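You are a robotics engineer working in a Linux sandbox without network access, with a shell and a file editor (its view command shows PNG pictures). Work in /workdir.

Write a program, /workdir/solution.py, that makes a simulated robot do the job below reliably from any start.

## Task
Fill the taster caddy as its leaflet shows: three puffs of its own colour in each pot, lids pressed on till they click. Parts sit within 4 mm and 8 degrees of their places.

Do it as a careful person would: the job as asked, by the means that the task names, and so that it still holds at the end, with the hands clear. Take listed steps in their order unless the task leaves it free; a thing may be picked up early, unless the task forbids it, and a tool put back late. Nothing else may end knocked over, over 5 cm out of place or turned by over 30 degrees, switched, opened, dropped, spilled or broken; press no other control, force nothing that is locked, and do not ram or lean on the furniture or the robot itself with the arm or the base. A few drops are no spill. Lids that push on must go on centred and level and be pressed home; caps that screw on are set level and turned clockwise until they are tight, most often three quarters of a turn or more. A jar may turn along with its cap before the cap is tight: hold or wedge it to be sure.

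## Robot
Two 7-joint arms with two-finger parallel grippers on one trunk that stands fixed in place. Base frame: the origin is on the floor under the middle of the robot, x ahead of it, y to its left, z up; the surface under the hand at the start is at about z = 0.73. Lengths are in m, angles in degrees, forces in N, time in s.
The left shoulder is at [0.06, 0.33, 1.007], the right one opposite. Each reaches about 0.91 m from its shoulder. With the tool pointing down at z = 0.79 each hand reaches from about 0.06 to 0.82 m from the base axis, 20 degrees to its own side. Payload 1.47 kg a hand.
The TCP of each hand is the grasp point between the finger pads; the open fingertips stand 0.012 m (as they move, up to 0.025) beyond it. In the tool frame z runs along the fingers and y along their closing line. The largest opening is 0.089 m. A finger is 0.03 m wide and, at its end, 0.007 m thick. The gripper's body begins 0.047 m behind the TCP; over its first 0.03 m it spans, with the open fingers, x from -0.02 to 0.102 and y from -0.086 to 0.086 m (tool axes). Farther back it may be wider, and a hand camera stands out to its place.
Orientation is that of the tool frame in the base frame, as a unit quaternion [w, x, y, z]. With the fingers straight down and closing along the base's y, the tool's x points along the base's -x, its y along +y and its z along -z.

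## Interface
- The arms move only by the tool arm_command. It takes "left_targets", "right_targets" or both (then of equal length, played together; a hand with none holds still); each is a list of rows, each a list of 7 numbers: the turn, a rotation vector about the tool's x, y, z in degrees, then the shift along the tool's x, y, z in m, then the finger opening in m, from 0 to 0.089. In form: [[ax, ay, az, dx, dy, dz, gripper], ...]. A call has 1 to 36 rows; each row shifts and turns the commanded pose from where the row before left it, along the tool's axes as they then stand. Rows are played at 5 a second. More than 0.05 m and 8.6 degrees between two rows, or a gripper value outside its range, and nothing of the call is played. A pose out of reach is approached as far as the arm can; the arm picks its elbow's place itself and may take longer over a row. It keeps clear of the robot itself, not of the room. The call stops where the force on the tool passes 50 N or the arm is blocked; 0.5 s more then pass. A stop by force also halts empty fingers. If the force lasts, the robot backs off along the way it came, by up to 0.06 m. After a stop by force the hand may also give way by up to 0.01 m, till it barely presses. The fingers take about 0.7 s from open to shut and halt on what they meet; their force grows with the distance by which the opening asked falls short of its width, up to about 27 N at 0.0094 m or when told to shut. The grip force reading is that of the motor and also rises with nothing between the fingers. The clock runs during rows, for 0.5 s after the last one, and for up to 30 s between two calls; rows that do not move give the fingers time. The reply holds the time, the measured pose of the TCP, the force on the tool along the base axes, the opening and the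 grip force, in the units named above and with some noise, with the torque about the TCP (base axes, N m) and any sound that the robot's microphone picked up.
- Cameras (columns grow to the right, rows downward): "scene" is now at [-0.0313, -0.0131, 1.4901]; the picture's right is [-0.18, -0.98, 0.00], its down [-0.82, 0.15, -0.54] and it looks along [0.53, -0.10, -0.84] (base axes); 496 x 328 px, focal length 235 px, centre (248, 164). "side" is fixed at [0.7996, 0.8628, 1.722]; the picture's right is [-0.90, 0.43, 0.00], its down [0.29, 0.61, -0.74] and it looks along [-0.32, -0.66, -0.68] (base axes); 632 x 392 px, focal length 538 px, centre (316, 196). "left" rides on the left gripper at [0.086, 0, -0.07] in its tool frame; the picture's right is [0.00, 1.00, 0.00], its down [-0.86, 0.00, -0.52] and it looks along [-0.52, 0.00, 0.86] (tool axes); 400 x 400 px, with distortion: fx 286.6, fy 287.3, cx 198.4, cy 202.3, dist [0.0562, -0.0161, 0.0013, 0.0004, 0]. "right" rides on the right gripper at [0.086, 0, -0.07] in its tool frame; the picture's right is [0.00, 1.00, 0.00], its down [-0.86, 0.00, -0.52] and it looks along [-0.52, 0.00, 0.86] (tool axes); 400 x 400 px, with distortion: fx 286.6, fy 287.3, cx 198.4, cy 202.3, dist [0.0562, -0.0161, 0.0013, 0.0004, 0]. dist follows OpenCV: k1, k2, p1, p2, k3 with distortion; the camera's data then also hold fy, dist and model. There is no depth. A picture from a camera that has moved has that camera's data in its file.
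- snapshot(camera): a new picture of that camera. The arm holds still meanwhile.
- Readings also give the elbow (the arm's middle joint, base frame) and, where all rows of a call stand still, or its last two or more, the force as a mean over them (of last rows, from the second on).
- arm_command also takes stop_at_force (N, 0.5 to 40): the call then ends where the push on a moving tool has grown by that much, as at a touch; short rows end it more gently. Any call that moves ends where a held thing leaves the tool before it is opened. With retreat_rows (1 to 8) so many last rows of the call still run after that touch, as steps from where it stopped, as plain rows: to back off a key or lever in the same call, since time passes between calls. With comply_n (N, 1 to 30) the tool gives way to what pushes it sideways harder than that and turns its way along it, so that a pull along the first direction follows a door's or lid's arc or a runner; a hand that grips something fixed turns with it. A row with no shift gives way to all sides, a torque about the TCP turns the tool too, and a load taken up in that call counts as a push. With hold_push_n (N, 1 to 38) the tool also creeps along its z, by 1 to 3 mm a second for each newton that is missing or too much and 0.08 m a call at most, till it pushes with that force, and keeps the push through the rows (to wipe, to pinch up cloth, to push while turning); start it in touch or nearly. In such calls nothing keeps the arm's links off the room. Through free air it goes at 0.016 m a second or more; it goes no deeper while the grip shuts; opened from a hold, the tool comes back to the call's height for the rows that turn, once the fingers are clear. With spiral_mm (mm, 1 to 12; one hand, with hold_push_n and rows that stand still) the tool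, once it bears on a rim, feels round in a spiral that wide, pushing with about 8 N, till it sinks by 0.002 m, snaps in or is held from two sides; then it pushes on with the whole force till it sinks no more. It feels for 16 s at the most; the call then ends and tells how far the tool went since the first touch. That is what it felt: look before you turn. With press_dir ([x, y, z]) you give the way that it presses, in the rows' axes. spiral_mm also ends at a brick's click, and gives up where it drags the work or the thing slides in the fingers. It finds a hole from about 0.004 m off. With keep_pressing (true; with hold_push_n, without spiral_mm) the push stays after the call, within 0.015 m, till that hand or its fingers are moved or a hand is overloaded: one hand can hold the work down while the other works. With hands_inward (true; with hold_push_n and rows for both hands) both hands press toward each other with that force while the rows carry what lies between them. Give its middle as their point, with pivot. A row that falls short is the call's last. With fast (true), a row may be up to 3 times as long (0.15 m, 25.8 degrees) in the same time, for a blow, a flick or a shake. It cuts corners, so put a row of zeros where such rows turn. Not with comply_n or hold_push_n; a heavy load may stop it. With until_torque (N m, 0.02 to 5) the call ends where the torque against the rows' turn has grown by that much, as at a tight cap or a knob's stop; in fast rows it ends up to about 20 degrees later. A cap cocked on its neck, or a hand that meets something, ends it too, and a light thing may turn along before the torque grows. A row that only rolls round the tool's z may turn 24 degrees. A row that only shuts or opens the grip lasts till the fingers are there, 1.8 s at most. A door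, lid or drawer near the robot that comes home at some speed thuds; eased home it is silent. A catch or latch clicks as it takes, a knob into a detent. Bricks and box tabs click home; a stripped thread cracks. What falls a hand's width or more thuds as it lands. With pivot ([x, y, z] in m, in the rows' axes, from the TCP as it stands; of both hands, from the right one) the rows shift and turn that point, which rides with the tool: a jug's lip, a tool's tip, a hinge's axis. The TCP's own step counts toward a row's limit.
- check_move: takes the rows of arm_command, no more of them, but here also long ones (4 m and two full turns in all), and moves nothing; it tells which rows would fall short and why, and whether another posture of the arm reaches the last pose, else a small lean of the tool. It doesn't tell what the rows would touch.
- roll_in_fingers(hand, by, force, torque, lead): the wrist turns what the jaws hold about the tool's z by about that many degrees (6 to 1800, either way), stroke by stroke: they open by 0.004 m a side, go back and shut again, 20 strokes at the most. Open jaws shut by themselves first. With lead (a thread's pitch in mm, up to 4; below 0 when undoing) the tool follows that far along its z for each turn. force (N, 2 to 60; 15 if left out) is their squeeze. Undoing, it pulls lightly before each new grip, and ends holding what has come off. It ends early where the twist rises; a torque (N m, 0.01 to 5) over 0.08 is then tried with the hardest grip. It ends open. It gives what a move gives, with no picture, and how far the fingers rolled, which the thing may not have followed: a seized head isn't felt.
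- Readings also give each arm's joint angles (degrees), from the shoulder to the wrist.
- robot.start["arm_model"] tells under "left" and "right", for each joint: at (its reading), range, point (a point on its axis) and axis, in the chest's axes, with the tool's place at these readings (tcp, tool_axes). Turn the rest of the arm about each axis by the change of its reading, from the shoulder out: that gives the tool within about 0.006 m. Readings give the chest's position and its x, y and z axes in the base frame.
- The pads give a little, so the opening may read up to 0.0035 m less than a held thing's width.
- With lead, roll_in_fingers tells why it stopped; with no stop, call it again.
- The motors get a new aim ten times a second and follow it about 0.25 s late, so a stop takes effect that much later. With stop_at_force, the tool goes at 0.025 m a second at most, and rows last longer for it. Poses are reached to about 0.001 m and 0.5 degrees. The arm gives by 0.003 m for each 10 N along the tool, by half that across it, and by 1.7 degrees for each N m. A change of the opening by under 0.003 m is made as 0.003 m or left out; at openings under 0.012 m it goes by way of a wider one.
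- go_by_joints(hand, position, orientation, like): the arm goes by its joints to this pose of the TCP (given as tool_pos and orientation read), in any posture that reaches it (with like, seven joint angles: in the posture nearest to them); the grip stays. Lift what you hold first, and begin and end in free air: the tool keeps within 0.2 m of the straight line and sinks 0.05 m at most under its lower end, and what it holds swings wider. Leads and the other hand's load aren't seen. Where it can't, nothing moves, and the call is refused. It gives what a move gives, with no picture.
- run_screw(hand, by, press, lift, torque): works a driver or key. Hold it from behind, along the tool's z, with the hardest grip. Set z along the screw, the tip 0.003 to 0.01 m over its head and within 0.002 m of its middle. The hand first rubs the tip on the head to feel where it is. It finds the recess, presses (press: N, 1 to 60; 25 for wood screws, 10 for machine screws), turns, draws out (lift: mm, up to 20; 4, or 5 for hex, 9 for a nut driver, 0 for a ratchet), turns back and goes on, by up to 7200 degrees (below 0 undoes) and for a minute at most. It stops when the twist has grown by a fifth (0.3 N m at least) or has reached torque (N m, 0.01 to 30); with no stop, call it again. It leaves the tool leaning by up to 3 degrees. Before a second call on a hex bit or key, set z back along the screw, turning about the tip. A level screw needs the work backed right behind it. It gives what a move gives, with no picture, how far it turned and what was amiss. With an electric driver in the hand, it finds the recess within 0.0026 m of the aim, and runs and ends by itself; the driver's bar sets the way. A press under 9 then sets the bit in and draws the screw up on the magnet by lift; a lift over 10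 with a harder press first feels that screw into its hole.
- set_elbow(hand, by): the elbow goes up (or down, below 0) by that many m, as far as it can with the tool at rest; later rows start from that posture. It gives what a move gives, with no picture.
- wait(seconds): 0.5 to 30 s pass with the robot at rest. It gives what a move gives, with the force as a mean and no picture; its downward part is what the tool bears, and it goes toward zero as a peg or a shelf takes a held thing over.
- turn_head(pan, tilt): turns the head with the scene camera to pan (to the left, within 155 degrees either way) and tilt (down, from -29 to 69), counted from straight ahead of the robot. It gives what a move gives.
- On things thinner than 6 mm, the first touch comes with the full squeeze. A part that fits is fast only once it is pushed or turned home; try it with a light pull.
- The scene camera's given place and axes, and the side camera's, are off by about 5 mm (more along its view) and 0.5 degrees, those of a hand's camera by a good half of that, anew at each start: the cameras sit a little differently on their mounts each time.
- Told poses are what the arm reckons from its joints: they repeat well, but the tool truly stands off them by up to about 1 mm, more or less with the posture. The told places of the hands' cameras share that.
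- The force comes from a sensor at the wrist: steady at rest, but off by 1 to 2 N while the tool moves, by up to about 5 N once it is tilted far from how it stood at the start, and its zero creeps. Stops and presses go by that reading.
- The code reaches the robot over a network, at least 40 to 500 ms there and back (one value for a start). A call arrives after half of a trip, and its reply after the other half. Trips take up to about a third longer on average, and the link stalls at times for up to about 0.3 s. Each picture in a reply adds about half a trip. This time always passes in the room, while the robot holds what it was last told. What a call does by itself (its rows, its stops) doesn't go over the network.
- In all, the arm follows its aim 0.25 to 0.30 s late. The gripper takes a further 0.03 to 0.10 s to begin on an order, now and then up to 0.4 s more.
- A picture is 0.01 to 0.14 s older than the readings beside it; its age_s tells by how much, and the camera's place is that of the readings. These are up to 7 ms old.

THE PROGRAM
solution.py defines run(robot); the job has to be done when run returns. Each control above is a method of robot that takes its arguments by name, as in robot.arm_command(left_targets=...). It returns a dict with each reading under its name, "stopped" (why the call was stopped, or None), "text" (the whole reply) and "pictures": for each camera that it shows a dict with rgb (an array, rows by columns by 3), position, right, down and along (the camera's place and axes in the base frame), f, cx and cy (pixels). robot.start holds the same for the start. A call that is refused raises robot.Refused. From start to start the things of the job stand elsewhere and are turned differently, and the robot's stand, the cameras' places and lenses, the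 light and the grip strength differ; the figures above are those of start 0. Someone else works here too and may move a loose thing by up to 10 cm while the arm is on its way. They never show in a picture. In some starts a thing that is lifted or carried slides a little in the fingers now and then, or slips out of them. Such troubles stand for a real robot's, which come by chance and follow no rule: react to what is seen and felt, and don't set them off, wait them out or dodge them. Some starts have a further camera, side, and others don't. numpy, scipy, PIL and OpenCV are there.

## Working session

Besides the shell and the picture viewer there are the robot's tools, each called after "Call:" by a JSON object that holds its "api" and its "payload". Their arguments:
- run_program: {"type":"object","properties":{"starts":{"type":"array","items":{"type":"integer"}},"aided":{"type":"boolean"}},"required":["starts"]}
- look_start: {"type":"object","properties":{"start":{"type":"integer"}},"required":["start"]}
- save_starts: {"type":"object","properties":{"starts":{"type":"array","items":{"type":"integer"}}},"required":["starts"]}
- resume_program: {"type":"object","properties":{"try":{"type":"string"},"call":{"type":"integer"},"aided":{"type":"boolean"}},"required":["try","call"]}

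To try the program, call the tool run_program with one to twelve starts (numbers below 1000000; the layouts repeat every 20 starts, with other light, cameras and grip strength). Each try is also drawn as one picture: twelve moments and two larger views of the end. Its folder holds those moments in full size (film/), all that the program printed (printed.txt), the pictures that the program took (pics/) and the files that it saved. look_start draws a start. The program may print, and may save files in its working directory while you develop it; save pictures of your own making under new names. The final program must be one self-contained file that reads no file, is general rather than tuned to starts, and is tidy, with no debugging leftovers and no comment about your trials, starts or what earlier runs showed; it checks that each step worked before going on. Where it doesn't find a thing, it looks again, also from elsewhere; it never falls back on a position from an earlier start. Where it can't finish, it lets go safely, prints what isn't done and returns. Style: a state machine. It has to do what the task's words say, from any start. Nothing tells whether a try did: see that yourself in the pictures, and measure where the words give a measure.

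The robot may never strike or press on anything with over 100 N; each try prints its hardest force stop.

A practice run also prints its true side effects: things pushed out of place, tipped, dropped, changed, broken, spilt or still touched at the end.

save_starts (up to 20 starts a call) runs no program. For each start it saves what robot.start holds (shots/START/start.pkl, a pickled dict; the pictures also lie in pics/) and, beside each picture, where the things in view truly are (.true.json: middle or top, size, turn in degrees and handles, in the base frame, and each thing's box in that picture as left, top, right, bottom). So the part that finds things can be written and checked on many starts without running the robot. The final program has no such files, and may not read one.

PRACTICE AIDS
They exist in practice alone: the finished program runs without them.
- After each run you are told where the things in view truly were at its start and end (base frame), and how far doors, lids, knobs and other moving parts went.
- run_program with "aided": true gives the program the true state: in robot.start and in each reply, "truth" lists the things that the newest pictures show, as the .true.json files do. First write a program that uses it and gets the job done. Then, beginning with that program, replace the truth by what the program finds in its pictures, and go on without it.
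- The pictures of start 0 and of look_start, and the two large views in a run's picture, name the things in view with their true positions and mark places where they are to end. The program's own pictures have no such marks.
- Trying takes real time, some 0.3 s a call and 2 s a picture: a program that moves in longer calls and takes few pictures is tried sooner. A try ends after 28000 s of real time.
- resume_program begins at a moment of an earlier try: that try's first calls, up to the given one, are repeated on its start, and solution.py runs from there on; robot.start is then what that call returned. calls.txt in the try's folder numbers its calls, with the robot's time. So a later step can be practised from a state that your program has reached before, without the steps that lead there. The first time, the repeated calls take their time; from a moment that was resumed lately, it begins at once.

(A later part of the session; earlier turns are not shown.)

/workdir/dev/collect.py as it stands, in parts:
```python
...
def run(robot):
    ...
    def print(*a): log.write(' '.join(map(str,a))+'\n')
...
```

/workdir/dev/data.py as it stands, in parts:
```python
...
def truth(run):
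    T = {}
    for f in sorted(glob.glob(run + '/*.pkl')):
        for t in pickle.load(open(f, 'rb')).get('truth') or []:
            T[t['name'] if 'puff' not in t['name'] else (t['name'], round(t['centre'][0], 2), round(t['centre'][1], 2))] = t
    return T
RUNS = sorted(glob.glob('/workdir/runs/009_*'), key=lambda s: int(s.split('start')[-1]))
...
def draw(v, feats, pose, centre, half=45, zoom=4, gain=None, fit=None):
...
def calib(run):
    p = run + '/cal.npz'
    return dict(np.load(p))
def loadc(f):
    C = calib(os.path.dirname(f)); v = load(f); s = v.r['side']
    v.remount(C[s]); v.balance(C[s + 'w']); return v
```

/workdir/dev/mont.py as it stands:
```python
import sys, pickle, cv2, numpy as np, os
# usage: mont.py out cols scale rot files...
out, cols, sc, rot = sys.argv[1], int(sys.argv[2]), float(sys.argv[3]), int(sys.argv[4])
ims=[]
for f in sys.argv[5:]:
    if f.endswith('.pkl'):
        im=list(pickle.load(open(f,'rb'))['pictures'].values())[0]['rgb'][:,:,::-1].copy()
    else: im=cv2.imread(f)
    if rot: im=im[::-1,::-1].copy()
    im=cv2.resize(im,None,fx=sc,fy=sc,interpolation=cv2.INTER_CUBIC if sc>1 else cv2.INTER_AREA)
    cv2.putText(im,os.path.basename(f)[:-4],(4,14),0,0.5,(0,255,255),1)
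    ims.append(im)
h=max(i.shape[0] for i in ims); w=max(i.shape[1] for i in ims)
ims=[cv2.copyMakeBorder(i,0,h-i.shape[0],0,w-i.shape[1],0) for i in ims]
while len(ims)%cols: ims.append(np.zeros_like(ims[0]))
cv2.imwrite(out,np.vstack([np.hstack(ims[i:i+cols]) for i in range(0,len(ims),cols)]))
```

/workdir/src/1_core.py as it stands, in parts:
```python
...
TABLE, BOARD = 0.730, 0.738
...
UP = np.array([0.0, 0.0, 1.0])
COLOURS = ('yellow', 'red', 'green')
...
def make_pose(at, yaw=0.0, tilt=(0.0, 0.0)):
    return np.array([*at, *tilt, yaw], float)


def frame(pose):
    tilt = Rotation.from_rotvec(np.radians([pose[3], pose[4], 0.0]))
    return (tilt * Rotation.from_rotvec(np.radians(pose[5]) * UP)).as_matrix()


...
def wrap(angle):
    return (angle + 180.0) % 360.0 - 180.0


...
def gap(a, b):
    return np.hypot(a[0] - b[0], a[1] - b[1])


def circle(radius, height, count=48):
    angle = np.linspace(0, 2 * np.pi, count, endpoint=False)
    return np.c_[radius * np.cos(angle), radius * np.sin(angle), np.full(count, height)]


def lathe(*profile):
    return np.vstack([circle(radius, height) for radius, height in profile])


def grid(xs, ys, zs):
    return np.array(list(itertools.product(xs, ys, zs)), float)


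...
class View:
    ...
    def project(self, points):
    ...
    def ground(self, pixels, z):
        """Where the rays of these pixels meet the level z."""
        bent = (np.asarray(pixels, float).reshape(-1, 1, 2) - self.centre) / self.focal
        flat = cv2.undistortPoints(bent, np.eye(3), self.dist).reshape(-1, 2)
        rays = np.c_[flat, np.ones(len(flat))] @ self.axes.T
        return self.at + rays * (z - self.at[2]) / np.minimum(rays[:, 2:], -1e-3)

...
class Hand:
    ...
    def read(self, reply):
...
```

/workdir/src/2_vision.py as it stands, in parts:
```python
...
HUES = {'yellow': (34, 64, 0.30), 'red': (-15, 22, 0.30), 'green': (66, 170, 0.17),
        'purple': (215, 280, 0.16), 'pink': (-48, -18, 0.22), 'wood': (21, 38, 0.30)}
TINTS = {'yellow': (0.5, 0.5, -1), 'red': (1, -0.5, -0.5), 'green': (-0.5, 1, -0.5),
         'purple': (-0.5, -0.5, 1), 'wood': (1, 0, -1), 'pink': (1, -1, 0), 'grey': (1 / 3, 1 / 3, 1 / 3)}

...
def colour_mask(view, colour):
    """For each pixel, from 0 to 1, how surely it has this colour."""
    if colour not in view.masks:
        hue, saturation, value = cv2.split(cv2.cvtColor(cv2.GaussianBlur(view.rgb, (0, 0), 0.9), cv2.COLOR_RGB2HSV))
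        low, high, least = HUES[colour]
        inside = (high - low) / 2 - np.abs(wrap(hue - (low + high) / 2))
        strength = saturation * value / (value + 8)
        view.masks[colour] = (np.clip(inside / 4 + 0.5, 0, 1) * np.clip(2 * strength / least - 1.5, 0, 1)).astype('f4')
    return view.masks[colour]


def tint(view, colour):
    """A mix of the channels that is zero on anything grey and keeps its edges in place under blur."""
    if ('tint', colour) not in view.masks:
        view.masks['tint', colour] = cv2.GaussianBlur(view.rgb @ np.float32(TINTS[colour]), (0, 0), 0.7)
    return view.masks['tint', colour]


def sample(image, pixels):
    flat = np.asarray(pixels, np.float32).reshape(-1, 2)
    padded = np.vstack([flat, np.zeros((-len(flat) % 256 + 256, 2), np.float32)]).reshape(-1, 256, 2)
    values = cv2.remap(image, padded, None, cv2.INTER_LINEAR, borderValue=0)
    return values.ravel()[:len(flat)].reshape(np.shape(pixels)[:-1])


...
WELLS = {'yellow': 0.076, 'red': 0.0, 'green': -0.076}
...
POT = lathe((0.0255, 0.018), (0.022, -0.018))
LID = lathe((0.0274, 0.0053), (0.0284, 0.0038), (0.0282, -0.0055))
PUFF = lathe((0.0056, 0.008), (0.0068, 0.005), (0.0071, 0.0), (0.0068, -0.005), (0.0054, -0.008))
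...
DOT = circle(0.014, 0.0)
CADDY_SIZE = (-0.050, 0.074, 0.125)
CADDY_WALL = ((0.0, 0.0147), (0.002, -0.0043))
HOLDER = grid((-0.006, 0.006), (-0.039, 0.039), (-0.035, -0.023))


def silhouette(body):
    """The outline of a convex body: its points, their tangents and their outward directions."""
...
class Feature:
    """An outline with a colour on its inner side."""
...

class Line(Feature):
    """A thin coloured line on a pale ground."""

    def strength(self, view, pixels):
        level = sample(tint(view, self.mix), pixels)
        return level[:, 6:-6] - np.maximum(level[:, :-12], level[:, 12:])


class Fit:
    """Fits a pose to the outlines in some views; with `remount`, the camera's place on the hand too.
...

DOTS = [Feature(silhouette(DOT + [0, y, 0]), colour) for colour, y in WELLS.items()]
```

View /tmp/v/a.png

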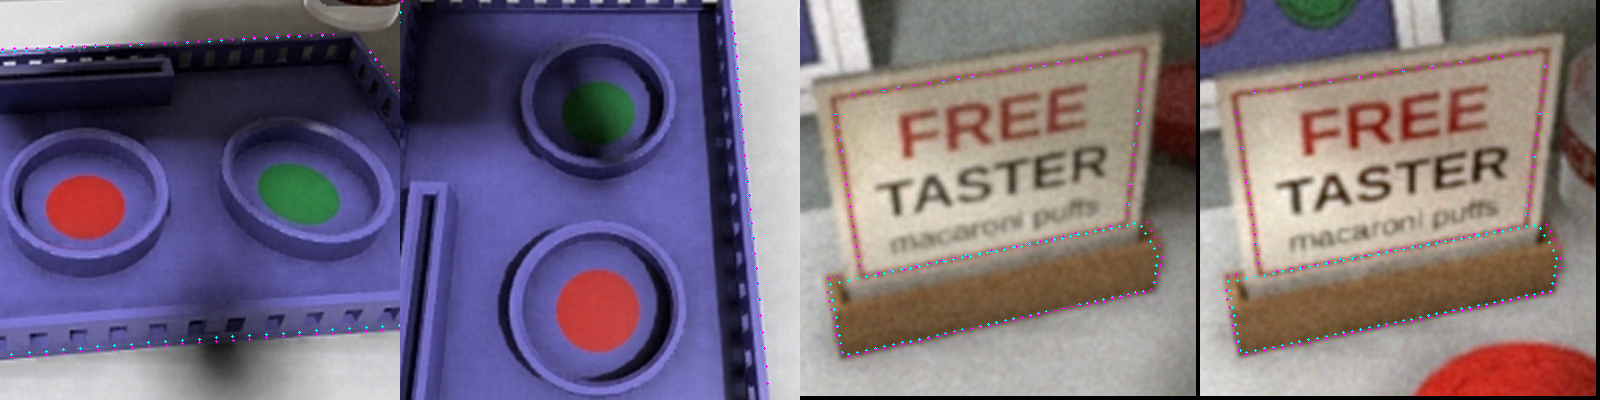

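```bash
cd /workdir; python3 - <<'E'
s=open('src/2_vision.py').read()
s=s.replace("CADDY_SIZE = (-0.050, 0.074, 0.125)\nCADDY_WALL = ((0.0, 0.0147), (0.002, -0.0043))\nHOLDER = grid((-0.006, 0.006), (-0.039, 0.039), (-0.035, -0.023))\n",
"CADDY_SIZE = (-0.050, 0.0742, 0.125)\nCADDY_WALL = ((0.0, 0.015), (0.0007, -0.0045))\nSIGN = grid((-0.0015, 0.0015), np.linspace(-0.035, 0.035, 7), (-0.035, 0.035))\nBOWL = lathe((0.113, 0.038), (0.090, 0.0))\n")
s=s[:s.index("DOTS = [")]
s+='''DOTS = [Feature(silhouette(DOT + [0, y, 0]), colour) for colour, y in WELLS.items()]
CADDY = [Feature(caddy_edges, 'purple')]
FLAT = np.array([0.02, 0.02, 0.0003, 0.05, 0.05, 0.05])
TURNED = np.array([0.02, 0.02, 0.0003, 0.05, 0.05, 10.0])


# ---------------------------------------------------------------- finding things

def patches(view, colour, z):
    """The patches of a colour as (area, middle, bearing of the long side) at the level z, largest first."""
    mask = cv2.morphologyEx(np.uint8(colour_mask(view, colour) * view.free > 0.5), cv2.MORPH_CLOSE, np.ones((3, 3)))
    found = []
    for contour in cv2.findContours(mask, cv2.RETR_EXTERNAL, cv2.CHAIN_APPROX_NONE)[0]:
        if len(contour) > 15:
            points = np.float32(view.ground(contour, z)[:, :2] * 1000)
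            middle, (first, second), angle = cv2.minAreaRect(points)
            found.append((cv2.contourArea(points) / 1e6, np.r_[np.array(middle) / 1000, z],
                          angle if first > second else angle + 90))
    return sorted(found, key=lambda patch: -patch[0])


def disc_score(view, colour, centres, radius, half):
    """How well a round body of this colour, and nothing larger, explains the picture at each centre."""
    ring = circle(radius, 0.0, 16)
    near = (view.at - centres) @ ring.T / radius > radius
    rim = ring + np.where(near, -half, half)[..., None] * UP
    inner, outer = (sample(colour_mask(view, colour) * view.free, view.project(centres[:, None] + size * rim)).mean(1)
                    for size in (0.72, 1.2 + 0.003 / radius))
    return inner - outer


def band_score(view, colour, centres, tilt):
    """How well a pot's label explains the picture at each centre."""
    facing = np.arctan2(*(view.at - centres)[:, 1::-1].T)[:, None] + np.radians(np.arange(-56, 57, 14))
    arc = np.stack([np.cos(facing), np.sin(facing), 0 * facing], -1) * 0.0243
    axes, mask = frame(make_pose(np.zeros(3), 0, tilt)), colour_mask(view, colour) * view.free
    above, *inside, below = (sample(mask, view.project(centres[:, None] + (arc + height * UP) @ axes.T)).mean(1)
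                             for height in (0.015, 0.0065, 0.0025, -0.0015, -0.011))
    return np.mean(inside, 0) - np.maximum(above, below)


def guesses(view, kind, colour, allowed, most):
    """Rough poses at which the view may show a thing of this kind and colour, best first."""
    if kind.name == 'sign':
        found = [make_pose(middle + 0.029 * UP, (angle % 180) - 90)
                 for area, middle, angle in patches(view, 'wood', BOARD + 0.006) if 0.0004 < area < 0.004]
        return [pose for pose in found if allowed(pose[None, :3])[0]][:most]
    rows, columns = np.nonzero((colour_mask(view, colour) * view.free)[::2, ::2] > 0.5)
    if len(rows) < 6:
        return []
    level = BOARD + kind.half + 0.004 * (kind.name == 'puff')
    seeds = view.ground(2 * np.c_[columns, rows], level)
    if kind.name == 'pot':
        away = (seeds - view.at) * [1, 1, 0]
        seeds += 0.026 * away / np.linalg.norm(away, axis=1)[:, None]
    pitch = kind.radius / 9 + 0.0005
    cells = np.unique(np.round(seeds[:, :2] / pitch), axis=0) * pitch
    centres = np.c_[cells, np.full(len(cells), level)]
    centres = centres[allowed(centres)]
    if not len(centres):
        return []
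    if kind.name == 'pot':
        tilts = [(0, 0), (16, 0), (-16, 0), (0, 16), (0, -16)]
        scores = np.array([band_score(view, colour, centres, tilt) - 0.05 * any(tilt) for tilt in tilts])
    else:
        tilts, scores = [(0, 0)], disc_score(view, colour, centres, kind.radius, kind.half)[None]
    found = []
    while len(found) < most and scores.max() > 0.3:
        tilt, cell = np.unravel_index(scores.argmax(), scores.shape)
        found.append(make_pose(centres[cell], 0, tilts[tilt]))
        scores[:, np.linalg.norm(centres - centres[cell], axis=1) < 1.6 * kind.radius] = 0
    return found


class Kind:
    """A kind of part: its size, how it is gripped and how freely its pose is fitted."""

    def __init__(self, name, body, radius, width, ask, opening, depth, spread):
        self.name, self.body, self.radius, self.half = name, body, radius, body[:, 2].max()
        self.width, self.ask, self.opening, self.depth = width, ask, opening, depth
        self.spread = np.array(spread)


POTS = Kind('pot', POT, 0.0255, 0.049, 0.0455, 0.070, 0.014, [0.02, 0.02, 0.004, 10, 10, 0.05])
LIDS = Kind('lid', LID, 0.0285, 0.0567, 0.053, 0.074, 0.009, [0.02, 0.02, 0.004, 10, 10, 0.05])
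PUFFS = Kind('puff', PUFF, 0.0075, 0.0145, 0.0125, 0.030, 0.008, [0.02, 0.02, 0.002, 0.5, 0.5, 0.05])
SIGNS = Kind('sign', SIGN, 0.0400, 0.003, 0.0, 0.022, 0.018, [0.02, 0.02, 0.002, 3, 3, 15])


class Part:
    """A pot, lid, puff or the sign, with its pose where that is known."""

    def __init__(self, kind, colour, pose=None):
        self.kind, self.colour, self.pose = kind, colour, pose
        self.features = [{'pot': Feature(band_edges, colour),
                          'lid': Feature(silhouette(LID), colour),
                          'puff': Feature(silhouette(PUFF), colour, 'yellow'),
                          'sign': Line(sign_border, colour)}[kind.name]]

    def fit(self, views, guess, spread=None, reach=0.008):
        """The part's pose in these views, or None unless the last of them shows it there."""
        fit = Fit(self.features, views, guess, self.kind.spread if spread is None else spread,
                  min(reach, 0.6 * self.kind.radius))
        least, count = (0.4, 9) if self.kind is PUFFS else (0.6, 24)
        return fit.pose if fit.support[-1] >= least and fit.count[-1] >= count else None

    def spot(self, view, allowed, most=1):
        """The poses, in the allowed region, at which one view shows such a part."""
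        poses = (self.fit([view], guess) for guess in guesses(view, self.kind, self.colour, allowed, most + 2))
        return list(itertools.islice((pose for pose in poses if pose is not None), most))
'''
open('src/2_vision.py','w').write(s)
E
cat > /tmp/t6.py <<'E'
exec(open('/workdir/dev/data.py').read())
import time
from multiprocessing import Pool
NAMES={'cheese pot':(POTS,'yellow'),'chilli pot':(POTS,'red'),'seaweed pot':(POTS,'green'),'yellow pot lid':(LIDS,'yellow'),'red pot lid':(LIDS,'red'),'green pot lid':(LIDS,'green'),'taster sign':(SIGNS,'red')}
def one(run):
    T=truth(run); c=calib(run)['rightc']; out=[]; st={}
    allowed=lambda P:(P[:,0]-c[0]>-.3)&(P[:,0]-c[0]<.19)&(P[:,1]-c[1]>-.52)&(P[:,1]-c[1]<.47)
    for f in sorted(glob.glob(run+'/*.pkl'))[1:]:
        v=loadc(f)
        for n,(k,col) in NAMES.items():
            p=np.array(T[n]['centre']); uv=v.project(p); d=p-v.at; sl=np.degrees(np.arccos(-d[2]/np.linalg.norm(d)))
            vis=sample(v.free,v.project(k.body+p)).min()>.99
            r=Part(k,col).spot(v,allowed)
            ok=bool(r) and np.linalg.norm(r[0][:3]-p)<.012
            if r and not ok: out.append(f'FALSE {f[-30:]} {n} {((r[0]-c)[:3]*1e3).round()} true {((p-c[:3])*1e3).round()} sl {sl:.0f} d {np.linalg.norm(d):.2f}')
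            if vis: st.setdefault((k.name,int(sl//10*10),np.linalg.norm(d)>.3),[]).append(ok)
        if 'bowl' in f or '06_' in f:
            for col in COLOURS:
                r=Part(PUFFS,col).spot(v,allowed,4); TP=[np.array(t['centre']) for k,t in T.items() if 'puff' in k[0] and {'che':'yellow','chi':'red','sea':'green'}[k[0][:3]]==col]
                e=[min(np.linalg.norm(q[:3]-p) for p in TP) for q in r]
                if ('bowl' in f and len(r)!=3) or (e and max(e)>.004): out.append(f'PUFF {f[-30:]} {col} {(np.array(e)*1e3).round(1)}')
    return out,st
t=time.time(); S={}
with Pool(2) as P:
    for out,st in P.map(one,RUNS):
        for o in out[:6]: print(o)
        for k,x in st.items(): S.setdefault(k,[]).extend(x)
for kind in('pot','lid','sign'):
    for far in(False,True): print(kind,'far' if far else 'near',' '.join(f'{k[1]}:{sum(S[k])}/{len(S[k])}' for k in sorted(S) if k[0]==kind and k[2]==far))
print(time.time()-t)
E
OMP_NUM_THREADS=1 python3 /tmp/t6.py
```

```text
PUFF runs/009_start1/06_calleft.pkl yellow [227.3 230.7   2.9   4.1]
PUFF runs/009_start1/06_calleft.pkl red [21.2  1.5  2.2  0.9]
PUFF runs/009_start1/06_calleft.pkl green [3.5 4.8 4.1]
PUFF ir/runs/009_start1/07_bowl.pkl red [ 0.4  0.1  0.6 67.8]
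FALSE uns/009_start1/13_calright.pkl red pot lid [-197. -407.    0.] true [ 155. -338.   -0.] sl 70 d 0.49
FALSE /runs/009_start1/14_survey.pkl chilli pot [ 187. -312.   13.] true [-172. -365.   14.] sl 61 d 0.51
PUFF runs/009_start3/06_calleft.pkl yellow [7.4 8.9 7.5 5.9]
PUFF runs/009_start3/06_calleft.pkl red [242.8   4.5   3.1   9.9]
PUFF ir/runs/009_start3/07_bowl.pkl red [ 0.6  0.4  0.9 36.7]
PUFF ir/runs/009_start3/07_bowl.pkl green [0.8 0.7 1.4 0.7]
PUFF ir/runs/009_start3/08_bowl.pkl yellow [1.1 1.2 1.2 1.2]
FALSE 9_start3/29_yellow_pot_lid.pkl chilli pot [  32. -240.   13.] true [ 120. -328.   13.] sl 71 d 0.34
PUFF runs/009_start5/06_calleft.pkl yellow [1.7 4.4 2.1 6.2]
PUFF runs/009_start5/06_calleft.pkl red [243.3   2.2   7.2   1.2]
PUFF ir/runs/009_start5/07_bowl.pkl green [0.7 1.4 1.4 1.3]
FALSE s/009_start5/19_cheese_pot.pkl red pot lid [  42. -283.    1.] true [  30. -282.    1.] sl 67 d 0.36
PUFF runs/009_start6/06_calleft.pkl yellow [  4.6   7.5 234.1   9.6]
PUFF runs/009_start6/06_calleft.pkl red [243.9   3.6   4.5 241. ]
PUFF ir/runs/009_start6/07_bowl.pkl yellow [0.6 1.1]
PUFF ir/runs/009_start6/07_bowl.pkl red [ 0.7  1.   0.5 35.6]
PUFF ir/runs/009_start6/07_bowl.pkl green [1.9 1.7]
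FALSE /009_start6/25_seaweed_pot.pkl chilli pot [ -34. -180.   14.] true [ 122. -148.   14.] sl 72 d 0.42
FALSE runs/009_start7/06_calleft.pkl yellow pot lid [-222.   39.    1.] true [-169.  -84.    1.] sl 55 d 0.29
PUFF runs/009_start7/06_calleft.pkl red [243.7   4.3   8.9   1.6]
PUFF ir/runs/009_start7/07_bowl.pkl yellow [ 1.   0.7 42.9]
PUFF ir/runs/009_start7/07_bowl.pkl red [ 0.6  0.8  1.2 66.6]
PUFF ir/runs/009_start7/07_bowl.pkl green [2.1 2.7]
PUFF ir/runs/009_start7/08_bowl.pkl yellow [1.2 1.4 2.1 0.4]
PUFF uns/009_start14/06_calleft.pkl yellow [3.  6.4 5.3]
PUFF uns/009_start14/06_calleft.pkl red [242.5   2.6   3.2  28.2]
PUFF r/runs/009_start14/07_bowl.pkl yellow [0.6 1. ]
PUFF r/runs/009_start14/07_bowl.pkl red [ 0.4  0.7  0.3 35.9]
PUFF r/runs/009_start14/08_bowl.pkl yellow [0.9 0.7 0.5 0.4]
PUFF r/runs/009_start14/08_bowl.pkl green [1.8 1.6]
PUFF uns/009_start16/06_calleft.pkl yellow [6.1 0.6 2.5]
PUFF uns/009_start16/06_calleft.pkl red [243.8   1.7   5.3   9.9]
PUFF r/runs/009_start16/07_bowl.pkl yellow [1.  0.7]
PUFF r/runs/009_start16/07_bowl.pkl red [ 0.6  0.5  1.1 33.9]
PUFF r/runs/009_start16/07_bowl.pkl green [0.6 1.2]
FALSE ns/009_start16/13_calright.pkl red pot lid [ -84. -496.    0.] true [ 109. -370.    1.] sl 70 d 0.48
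PUFF uns/009_start17/06_calleft.pkl yellow [1.4 5.3 2.9]
PUFF uns/009_start17/06_calleft.pkl red [244.5   1.4   2.    7.5]
PUFF r/runs/009_start17/07_bowl.pkl yellow [0.6 0.8]
PUFF r/runs/009_start17/07_bowl.pkl red [ 0.9  1.3  1.2 35.5]
PUFF r/runs/009_start17/08_bowl.pkl green [1.6 0.6]
FALSE ns/009_start17/13_calright.pkl red pot lid [-218. -454.   -1.] true [  45. -213.    1.] sl 63 d 0.36
PUFF uns/009_start19/06_calleft.pkl red [ 2.7 25.5  2.2  2.2]
PUFF uns/009_start19/06_calleft.pkl green [1.6 4.8]
PUFF r/runs/009_start19/07_bowl.pkl red [ 0.2  0.5  0.9 36.5]
FALSE /009_start19/21_cheese_pot.pkl cheese pot [-180. -172.   14.] true [-133.   59.   14.] sl 30 d 0.17
FALSE _start19/28_yellow_pot_lid.pkl red pot lid [  39. -169.    1.] true [ 153. -280.    0.] sl 76 d 0.50
PUFF uns/009_start33/06_calleft.pkl red [243.1   5.    1.    9.9]
PUFF r/runs/009_start33/07_bowl.pkl yellow [0.5 0.4]
PUFF r/runs/009_start33/07_bowl.pkl red [ 0.5  1.   0.6 36.4]
FALSE ns/009_start33/10_calright.pkl chilli pot [ 109. -135.   14.] true [-120. -107.   13.] sl 40 d 0.18
FALSE /009_start33/19_cheese_pot.pkl red pot lid [ 146. -157.   -1.] true [ 135. -149.    0.] sl 74 d 0.48
FALSE /009_start33/19_cheese_pot.pkl taster sign [ 106. -226.   30.] true [  98. -250.   30.] sl 78 d 0.50
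pot near 20:13/24 30:19/26 40:61/62 50:17/17 60:16/16
pot far 30:8/10 40:27/27 50:13/13 60:19/19 70:31/33
lid near 20:40/40 30:13/13 40:67/69 50:27/30 60:9/10
lid far 30:27/27 40:30/32 50:23/25 60:27/34 70:10/18
sign near 30:1/1 40:12/21 60:4/9
sign far 40:11/14 50:6/16 60:1/11 70:10/10
21.343172311782837
```

```bash
cd /workdir; python3 - <<'E'
s=open('src/2_vision.py').read()
s=s.replace("""'pink': (-48, -18, 0.22), 'wood': (21, 38, 0.30)}""","""'pink': (-48, -18, 0.22), 'wood': (21, 38, 0.30)}
PUFF_HUES = {'red': (-15, 25), 'yellow': (25, 58), 'green': (58, 120)}""")
s=s.replace("'grey': (1 / 3, 1 / 3, 1 / 3)}","'puff': (0.4, 0.3, -1), 'grey': (1 / 3, 1 / 3, 1 / 3)}")
s=s.replace("""    if colour not in view.masks:
        hue""","""    if colour == 'puff' and colour not in view.masks:
        view.masks[colour] = np.clip(tint(view, 'yellow') / (tint(view, 'grey') + 6) / 0.14 - 1, 0, 1)
    elif colour not in view.masks:
        hue""")
s=s.replace("""class Line(Feature):""","""class Blot(Feature):
    \"\"\"The outline of a puff, which is darker in blue than any ground it may lie on.\"\"\"

    def strength(self, view, pixels):
        level, mask = sample(tint(view, self.mix), pixels), sample(colour_mask(view, self.colour), pixels)
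        return (level[:, 4:-8] - level[:, 8:-4]) * np.maximum(mask[:, 2:-10], mask[:, :-12]) * (1 - mask[:, 12:])


class Line(Feature):""")
s=s.replace("Feature(silhouette(PUFF), colour, 'yellow')","Blot(silhouette(PUFF), 'puff')")
s=s.replace("'puff': (0.4, 0.3, -1)","'puff': (0.1, 0.2, -1)")
s=s.replace("""    rows, columns = np.nonzero(""","""    colour = 'puff' if kind.name == 'puff' else colour
    rows, columns = np.nonzero(""")
s=s.replace("    centres = centres[allowed(centres)]\n","    ranges = np.linalg.norm(view.at - centres, axis=1)\n    centres = centres[allowed(centres) & (ranges < 0.46) & (view.at[2] - level > 0.42 * ranges)]\n")
s=s.replace("""class Kind:""","""def puff_colour(view, pose):
    \"\"\"The colour of a puff, from the pixels of it that the ground has tinged least.\"\"\"
    pixels = view.project(pose[:3] + np.vstack([PUFF * 0.8, PUFF * 0.6]))
    rgb = np.stack([sample(view.rgb[..., channel], pixels) for channel in range(3)], -1)
    purest = np.argsort(-(rgb @ TINTS['yellow']) / (rgb.mean(1) + 25))[:len(rgb) // 3]
    hue = wrap(cv2.cvtColor(rgb[purest].mean(0)[None, None], cv2.COLOR_RGB2HSV)[0, 0, 0])
    return next((colour for colour, (low, high) in PUFF_HUES.items() if low <= hue < high), None)


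class Kind:""")
s=s[:s.index("        least, count = ")]+'''        if self.kind is PUFFS:
            good = fit.support[-1] >= 0.5 and fit.count[-1] >= 9 and self.colour in (None, puff_colour(views[-1], fit.pose))
        else:
            good = fit.support[-1] >= 0.6 and fit.count[-1] >= 24
        return fit.pose if good else None

    def spot(self, view, allowed, most=1):
        """The poses, in the allowed region, at which one view shows such a part."""
        rough = guesses(view, self.kind, self.colour, allowed, 14 if self.kind is PUFFS else 3)
        poses = (guess if self.kind is SIGNS else self.fit([view], guess) for guess in rough)
        return list(itertools.islice((pose for pose in poses if pose is not None), most))
'''
s=s.replace("""            found.append((cv2.contourArea(points) / 1e6, np.r_[np.array(middle) / 1000, z],
                          angle if first > second else angle + 90))""","""            found.append((cv2.contourArea(points) / 1e6, np.r_[np.array(middle) / 1000, z],
                          (angle + 90 * (first < second)) % 180 - 90, max(first, second) / 1000))""")
s=s.replace("as (area, middle, bearing of the long side) at the level z, largest first.","at the level z, largest first: area, middle, yaw across them and length.")
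s=s.replace("""        found = [make_pose(middle + 0.029 * UP, (angle % 180) - 90)
                 for area, middle, angle in patches(view, 'wood', BOARD + 0.006) if 0.0004 < area < 0.004]
""","""        found = [make_pose(middle + 0.029 * UP, yaw) for area, middle, yaw, length in patches(view, 'wood', BOARD + 0.006)
                 if 0.0005 < area < 0.003 and 0.07 < length < 0.11 and gap(middle, view.at) < 0.4]
""")
s=s.replace("scores.max() > 0.3:","scores.max() > 0.35:")
s=s.replace("< 1.6 * kind.radius] = 0","< 1.8 * kind.radius] = 0")
open('src/2_vision.py','w').write(s)
s=open('/tmp/t6.py').read()
s=s.replace("c[0]>-.3","c[0]>-.24").replace("if 'bowl' in f or '06_' in f:","if 'bowl' in f:")
s=s.replace("if r and not ok: out","if r and not ok: cv2.imwrite(f'/tmp/v/f_{run[-3:]}_{f[-30:].split(\"/\")[-1][:2]}_{n[:5]}.png',draw(v,Part(k,col).features,r[0],r[0],50,2)[...,::-1])\n            if r and not ok: out")
s=s.replace("max(e)>.004","max(e)>.0016")
open('/tmp/t6.py','w').write(s)
E
rm -f /tmp/v/f_*; OMP_NUM_THREADS=1 python3 /tmp/t6.py; python3 dev/mont.py /tmp/v/a.png 7 1 0 /tmp/v/f_*
```

```text
PUFF ir/runs/009_start1/08_bowl.pkl green [1.1 1.5 1.8]
PUFF ir/runs/009_start3/08_bowl.pkl green [0.4 2.2 1.9]
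FALSE 9_start3/29_yellow_pot_lid.pkl chilli pot [  32. -240.   13.] true [ 120. -328.   13.] sl 71 d 0.34
FALSE 9_start3/30_yellow_pot_lid.pkl chilli pot [  33. -247.   14.] true [ 120. -328.   13.] sl 62 d 0.31
PUFF ir/runs/009_start5/08_bowl.pkl green [1.4 2.1 1.9]
PUFF ir/runs/009_start6/08_bowl.pkl yellow [1.9 1.1 1.4]
PUFF ir/runs/009_start6/08_bowl.pkl red [1.7 1.1 1.1]
FALSE /009_start6/25_seaweed_pot.pkl chilli pot [ -34. -180.   14.] true [ 122. -148.   14.] sl 72 d 0.42
FALSE runs/009_start7/06_calleft.pkl yellow pot lid [-222.   39.    1.] true [-169.  -84.    1.] sl 55 d 0.29
PUFF r/runs/009_start14/08_bowl.pkl yellow [2.1 1.2 1.6]
PUFF r/runs/009_start14/08_bowl.pkl red [1.2 1.6 1.1]
FALSE 009_start14/26_seaweed_pot.pkl yellow pot lid [ -73. -458.    1.] true [-172. -127.    0.] sl 40 d 0.18
FALSE _start14/30_yellow_pot_lid.pkl red pot lid [-191. -375.    1.] true [  87. -388.    0.] sl 70 d 0.46
FALSE 9_start14/35_green_pot_lid.pkl yellow pot lid [ -82. -472.    1.] true [-172. -127.    0.] sl 58 d 0.23
PUFF r/runs/009_start16/07_bowl.pkl yellow [1.8 1.5 1.5]
PUFF r/runs/009_start16/07_bowl.pkl green [1.1 1.5 1.7]
PUFF r/runs/009_start16/08_bowl.pkl green [1.3 1.8 1.2]
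FALSE 009_start16/26_seaweed_pot.pkl red pot lid [ -76. -460.    2.] true [ 109. -370.    1.] sl 63 d 0.30
FALSE _start16/30_yellow_pot_lid.pkl red pot lid [ -70. -476.    0.] true [ 109. -370.    1.] sl 63 d 0.35
PUFF r/runs/009_start17/07_bowl.pkl red [0.6 1.5 2. ]
PUFF r/runs/009_start17/07_bowl.pkl green [1.5 1.8 1.6]
PUFF r/runs/009_start17/08_bowl.pkl yellow [2.3 2.3 2.1]
PUFF r/runs/009_start17/08_bowl.pkl red [1.9 1.8 1.8]
PUFF r/runs/009_start17/08_bowl.pkl green [2.1 2.5 2.2]
FALSE 009_start17/26_seaweed_pot.pkl red pot lid [-207. -425.    0.] true [  45. -213.    1.] sl 38 d 0.18
PUFF r/runs/009_start19/08_bowl.pkl green [1.  1.6 1.4]
FALSE /009_start19/21_cheese_pot.pkl cheese pot [-179. -171.   14.] true [-133.   59.   14.] sl 30 d 0.17
FALSE ns/009_start33/10_calright.pkl chilli pot [ 109. -135.   14.] true [-120. -107.   13.] sl 40 d 0.18
FALSE 009_start33/26_seaweed_pot.pkl green pot lid [   9. -377.   -2.] true [   7. -365.    0.] sl 57 d 0.25
pot near 20:12/24 30:18/26 40:61/62 50:17/17 60:13/16
pot far 30:7/10 40:27/27 50:13/13 60:3/19 70:0/33
lid near 20:40/40 30:13/13 40:67/69 50:27/30 60:9/10
lid far 30:27/27 40:30/32 50:19/25 60:9/34 70:0/18
sign near 30:1/1 40:19/21 60:6/9
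sign far 40:10/14 50:12/16 60:1/11 70:2/10
19.823868989944458
```

View /tmp/v/a.png

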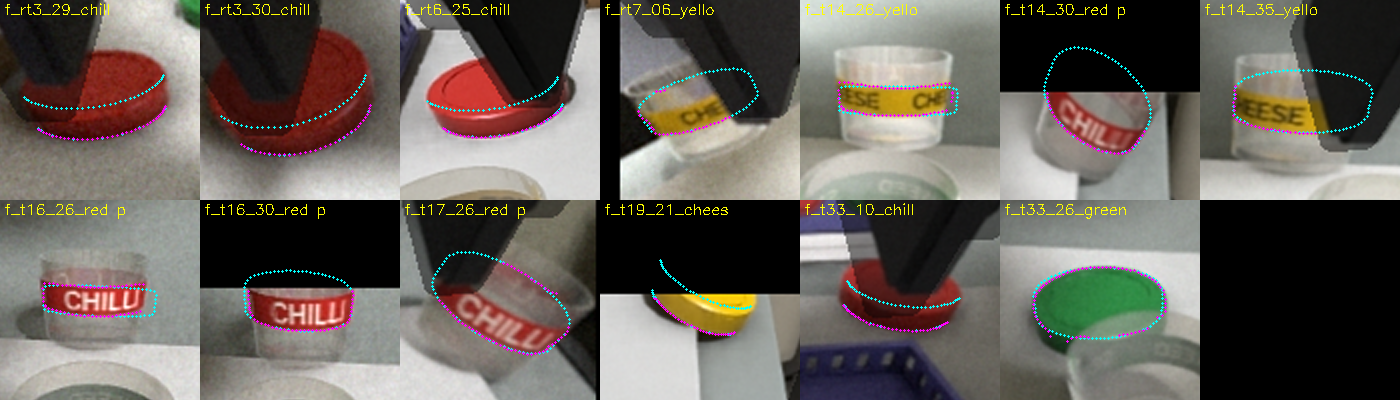

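```bash
cd /workdir; ls; cat src/1_core.py
```

```text
dev
pics
runs
shots
solution.py
src
start0
"""Fills the taster caddy: pots into the wells, three puffs into each pot, lids on, sign into the slot.

A pose is [x, y, z, tilt about x, tilt about y, yaw] in metres and degrees. It describes an
upright frame, for the hands too: z points up along the fingers, x away from the hand's camera.
"""
import itertools
from enum import Enum, auto

import cv2
import numpy as np
from scipy.spatial.transform import Rotation

TABLE, BOARD = 0.730, 0.738
TRAVEL = 0.865
OPEN = 0.089
CAMERA = np.array([-0.086, 0.0, 0.070])
TOOL_AXES = np.diag([-1.0, 1.0, -1.0])
UP = np.array([0.0, 0.0, 1.0])
COLOURS = ('yellow', 'red', 'green')


# ---------------------------------------------------------------- geometry

def make_pose(at, yaw=0.0, tilt=(0.0, 0.0)):
    return np.array([*at, *tilt, yaw], float)


def frame(pose):
    tilt = Rotation.from_rotvec(np.radians([pose[3], pose[4], 0.0]))
    return (tilt * Rotation.from_rotvec(np.radians(pose[5]) * UP)).as_matrix()


def to_world(pose, points):
    return np.asarray(points) @ frame(pose).T + pose[:3]


def to_local(pose, points):
    return (np.asarray(points) - pose[:3]) @ frame(pose)


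def wrap(angle):
    return (angle + 180.0) % 360.0 - 180.0


def bearing(vector):
    return np.degrees(np.arctan2(vector[1], vector[0]))


def toward(angle):
    return np.array([np.cos(np.radians(angle)), np.sin(np.radians(angle)), 0.0])


def tilt_of(axis):
    """The tilt that turns the vertical into this axis."""
    level = np.hypot(axis[0], axis[1])
    return np.degrees(np.arctan2(level, axis[2])) * np.array([-axis[1], axis[0]]) / max(level, 1e-9)


def pose_of(at, axes, near_yaw=0.0):
    pose = make_pose(at, 0.0, tilt_of(axes[:, 2]))
    pose[5] = near_yaw + wrap(bearing(frame(pose).T @ axes[:, 0]) - near_yaw)
    return pose


def leaning(at, yaw, lean):
    """A hand pose whose fingers point ahead, away from the camera, by this angle."""
    return make_pose(at, yaw, -lean * toward(yaw + 90)[:2])


def shifted(pose, by):
    return np.r_[pose[:3] + by, pose[3:]]


def at_height(pose, z):
    return np.r_[pose[:2], z, pose[3:]]


def slope(pose):
    return np.hypot(pose[3], pose[4])


def gap(a, b):
    return np.hypot(a[0] - b[0], a[1] - b[1])


def circle(radius, height, count=48):
    angle = np.linspace(0, 2 * np.pi, count, endpoint=False)
    return np.c_[radius * np.cos(angle), radius * np.sin(angle), np.full(count, height)]


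def lathe(*profile):
    return np.vstack([circle(radius, height) for radius, height in profile])


def grid(xs, ys, zs):
    return np.array(list(itertools.product(xs, ys, zs)), float)


def finger_reach(opening):
    """How far the fingertips stand beyond the grasp point: the links swing as the jaws close."""
    return np.sqrt(0.055 ** 2 - (opening / 2 - 0.009) ** 2) - 0.0298


def finger_parts(opening, side):
    """One finger as convex pieces in the hand's frame: tip, blade and link."""
    pieces = ([(0.015, 0.007, 0.000), (0.015, 0.007, 0.009), (0.015, 0.007, 0.018)],
              [(0.015, 0.012, 0.018), (0.015, 0.012, 0.027), (0.015, 0.013, 0.035)],
              [(0.018, 0.018, 0.035), (0.018, 0.029, 0.046), (0.018, 0.042, 0.056), (0.018, 0.042, 0.075)])
    return [np.vstack([grid(np.linspace(-half, half, 5), side * (opening / 2 + np.array([0, thick])),
                            [height - finger_reach(opening)]) for half, thick, height in piece])
            for piece in pieces]


def hand_points(opening):
    fingers = finger_parts(opening, 1) + finger_parts(opening, -1)
    camera = grid(np.linspace(-0.102, -0.04, 6), np.linspace(-0.024, 0.024, 5), [0.050])
    body = grid(np.linspace(-0.04, 0.04, 5), np.linspace(-0.065, 0.065, 9), [0.077])
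    return np.vstack(fingers + [camera, body])


# ---------------------------------------------------------------- cameras

class View:
    """One picture with its camera model."""

    def __init__(self, picture, mount=np.zeros(6), white=np.ones(3)):
        self.raw = picture['rgb'].astype(np.float32)
        self.told_at = np.array(picture['position'], float)
        self.told_axes = Rotation.from_matrix(
            np.array([picture['right'], picture['down'], picture['along']], float).T).as_matrix()
        self.focal = np.array([picture['f'], picture.get('fy', picture['f'])], float)
        self.centre = np.array([picture['cx'], picture['cy']], float)
        self.dist = np.array(picture.get('dist', np.zeros(5)), float)
        self.free = np.ones(self.raw.shape[:2], np.float32)
        self.remount(mount)
        self.balance(white)

    def remount(self, mount):
        self.at = self.told_at + self.told_axes @ mount[:3]
        self.axes = self.told_axes @ Rotation.from_rotvec(np.radians(mount[3:])).as_matrix()

    def balance(self, white):
        self.rgb = self.raw / white.astype(np.float32)
        self.masks = {}

    def hide(self, points, margin=4):
        """Marks the pixels behind a convex body as telling nothing."""
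        ahead = points[(points - self.at) @ self.axes[:, 2] > 0.015]
        if len(ahead) > 2:
            hull = cv2.convexHull(self.project(ahead).round().astype(np.int32))
            cv2.fillConvexPoly(self.free, hull, 0)
            cv2.polylines(self.free, [hull], True, 0, 2 * margin)

    def project(self, points):
        local = (np.asarray(points) - self.at) @ self.axes
        flat = np.clip(local[..., :2] / np.maximum(local[..., 2:], 1e-3), -50, 50)
        x, y = flat[..., 0], flat[..., 1]
        k1, k2, p1, p2, k3 = self.dist
        r2 = np.minimum(x * x + y * y, 1.3)
        radial = 1 + r2 * (k1 + r2 * (k2 + r2 * k3))
        bent = np.stack([x * radial + 2 * p1 * x * y + p2 * (r2 + 2 * x * x),
                         y * radial + 2 * p2 * x * y + p1 * (r2 + 2 * y * y)], -1)
        return bent * self.focal + self.centre

    def ground(self, pixels, z):
        """Where the rays of these pixels meet the level z."""
        bent = (np.asarray(pixels, float).reshape(-1, 1, 2) - self.centre) / self.focal
        flat = cv2.undistortPoints(bent, np.eye(3), self.dist).reshape(-1, 2)
        rays = np.c_[flat, np.ones(len(flat))] @ self.axes.T
        return self.at + rays * (z - self.at[2]) / np.minimum(rays[:, 2:], -1e-3)

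    def scale(self, point):
        """Pixels per metre at a point."""
        return self.focal[0] / max((point[:3] - self.at) @ self.axes[:, 2], 1e-3)


# ---------------------------------------------------------------- hands

class Hand:
    """One arm with its gripper and camera. Every move is planned from the measured pose."""

    def __init__(self, robot, side):
        self.robot, self.side = robot, side
        self.outward = 1 if side == 'left' else -1
        self.shoulder = np.array(robot.start['chest position']) + [0.06, 0.33 * self.outward, 0.0]
        self.mount, self.white = np.zeros(6), np.ones(3)
        self.pose, self.grip, self.heard = np.zeros(6), OPEN, ''
        self.read(robot.start)

    def read(self, reply):
        w, x, y, z = reply[self.side + '_orientation']
        axes = Rotation.from_quat([x, y, z, w]).as_matrix() @ TOOL_AXES
        at = np.array(reply[self.side + '_tool_pos'], float)
        wrist = reply[self.side + '_joint angles'][6]
        self.pose = pose_of(at, axes, bearing(at - self.shoulder) + self.outward * (175 + wrist))
        self.force = np.array(reply[self.side + '_wrist_force'], float)
        self.width = reply[self.side + '_gripper_width']
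        self.squeeze = reply[self.side + '_finger_force']
        self.heard += str(reply.get('heard') or '')

    def stretch(self, pose):
        """How much of the arm's length a pose takes; over 1 is out of reach."""
        axis = frame(pose)[:, 2]
        wrist = pose[:3] + 0.247 * axis - self.shoulder
        back = wrist - axis * (wrist @ axis)
        return np.linalg.norm(wrist - 0.076 * back / np.linalg.norm(back)) / 0.635

    def wound(self, pose):
        """The same pose with its yaw in the wrist's range, or None where the wrist can't turn so."""
        heading = bearing(pose[:3] - self.shoulder)
        turn = self.outward * (pose[5] - heading) % 360
        return np.r_[pose[:5], heading + self.outward * turn] if 10 < turn < 320 else None

    def rows(self, path, step, turn=8.0):
        rows, last = [], self.pose
        for goal in path:
            start = last
            swing = slope(goal - start) + abs(goal[5] - start[5])
            count = int(max(1, np.ceil(np.linalg.norm(goal[:3] - start[:3]) / step), np.ceil(swing / turn)))
            for k in range(1, count + 1):
                pose = start + (goal - start) * k / count
                before, after = frame(last) @ TOOL_AXES, frame(pose) @ TOOL_AXES
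                spin = np.degrees(Rotation.from_matrix(before.T @ after).as_rotvec())
                rows.append([float(v) for v in (*spin, *(pose[:3] - last[:3]) @ before, self.grip)])
                last = pose
        return rows

    def play(self, rows, **options):
        """Plays rows and returns why they were stopped, or None."""
        for first in range(0, len(rows), 36):
            reply = self.robot.arm_command(**{self.side + '_targets': rows[first:first + 36]}, **options)
            self.read(reply)
            if reply['stopped']:
                return reply['stopped']
        return None

    def can_follow(self, path):
        rows = self.rows(path, 1.0, 60.0)
        return 'fall short' not in self.robot.check_move(**{self.side + '_targets': rows})['text']

    def move(self, *path, step=0.045, **options):
        return self.play(self.rows(path, step), **options)

    def settle(self, pose, within=0.0004):
        for _ in range(3):
            if np.linalg.norm(pose[:3] - self.pose[:3]) > within or slope(pose - self.pose) > 0.4:
                self.move(pose, step=0.02)

        self.grip = float(np.clip(opening, 0.0, OPEN))
        self.play([[0.0] * 6 + [self.grip]] * 2)

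    def look(self):
        view = View(self.robot.snapshot(camera=self.side)['pictures'][self.side], self.mount, self.white)
        for side in (1, -1):
            for piece in finger_parts(self.width, side):
                view.hide(to_world(self.pose, piece))
        return view


def viewpoint(target, yaw, slant, distance, off_axis=31.0):
    """The hand pose whose camera sees a point along this yaw, at this angle from the vertical."""
    eye = target[:3] + distance * (np.cos(np.radians(slant)) * UP - np.sin(np.radians(slant)) * toward(yaw))
    pose = leaning(eye, yaw, slant - off_axis)
    return shifted(pose, -frame(pose) @ CAMERA)
```

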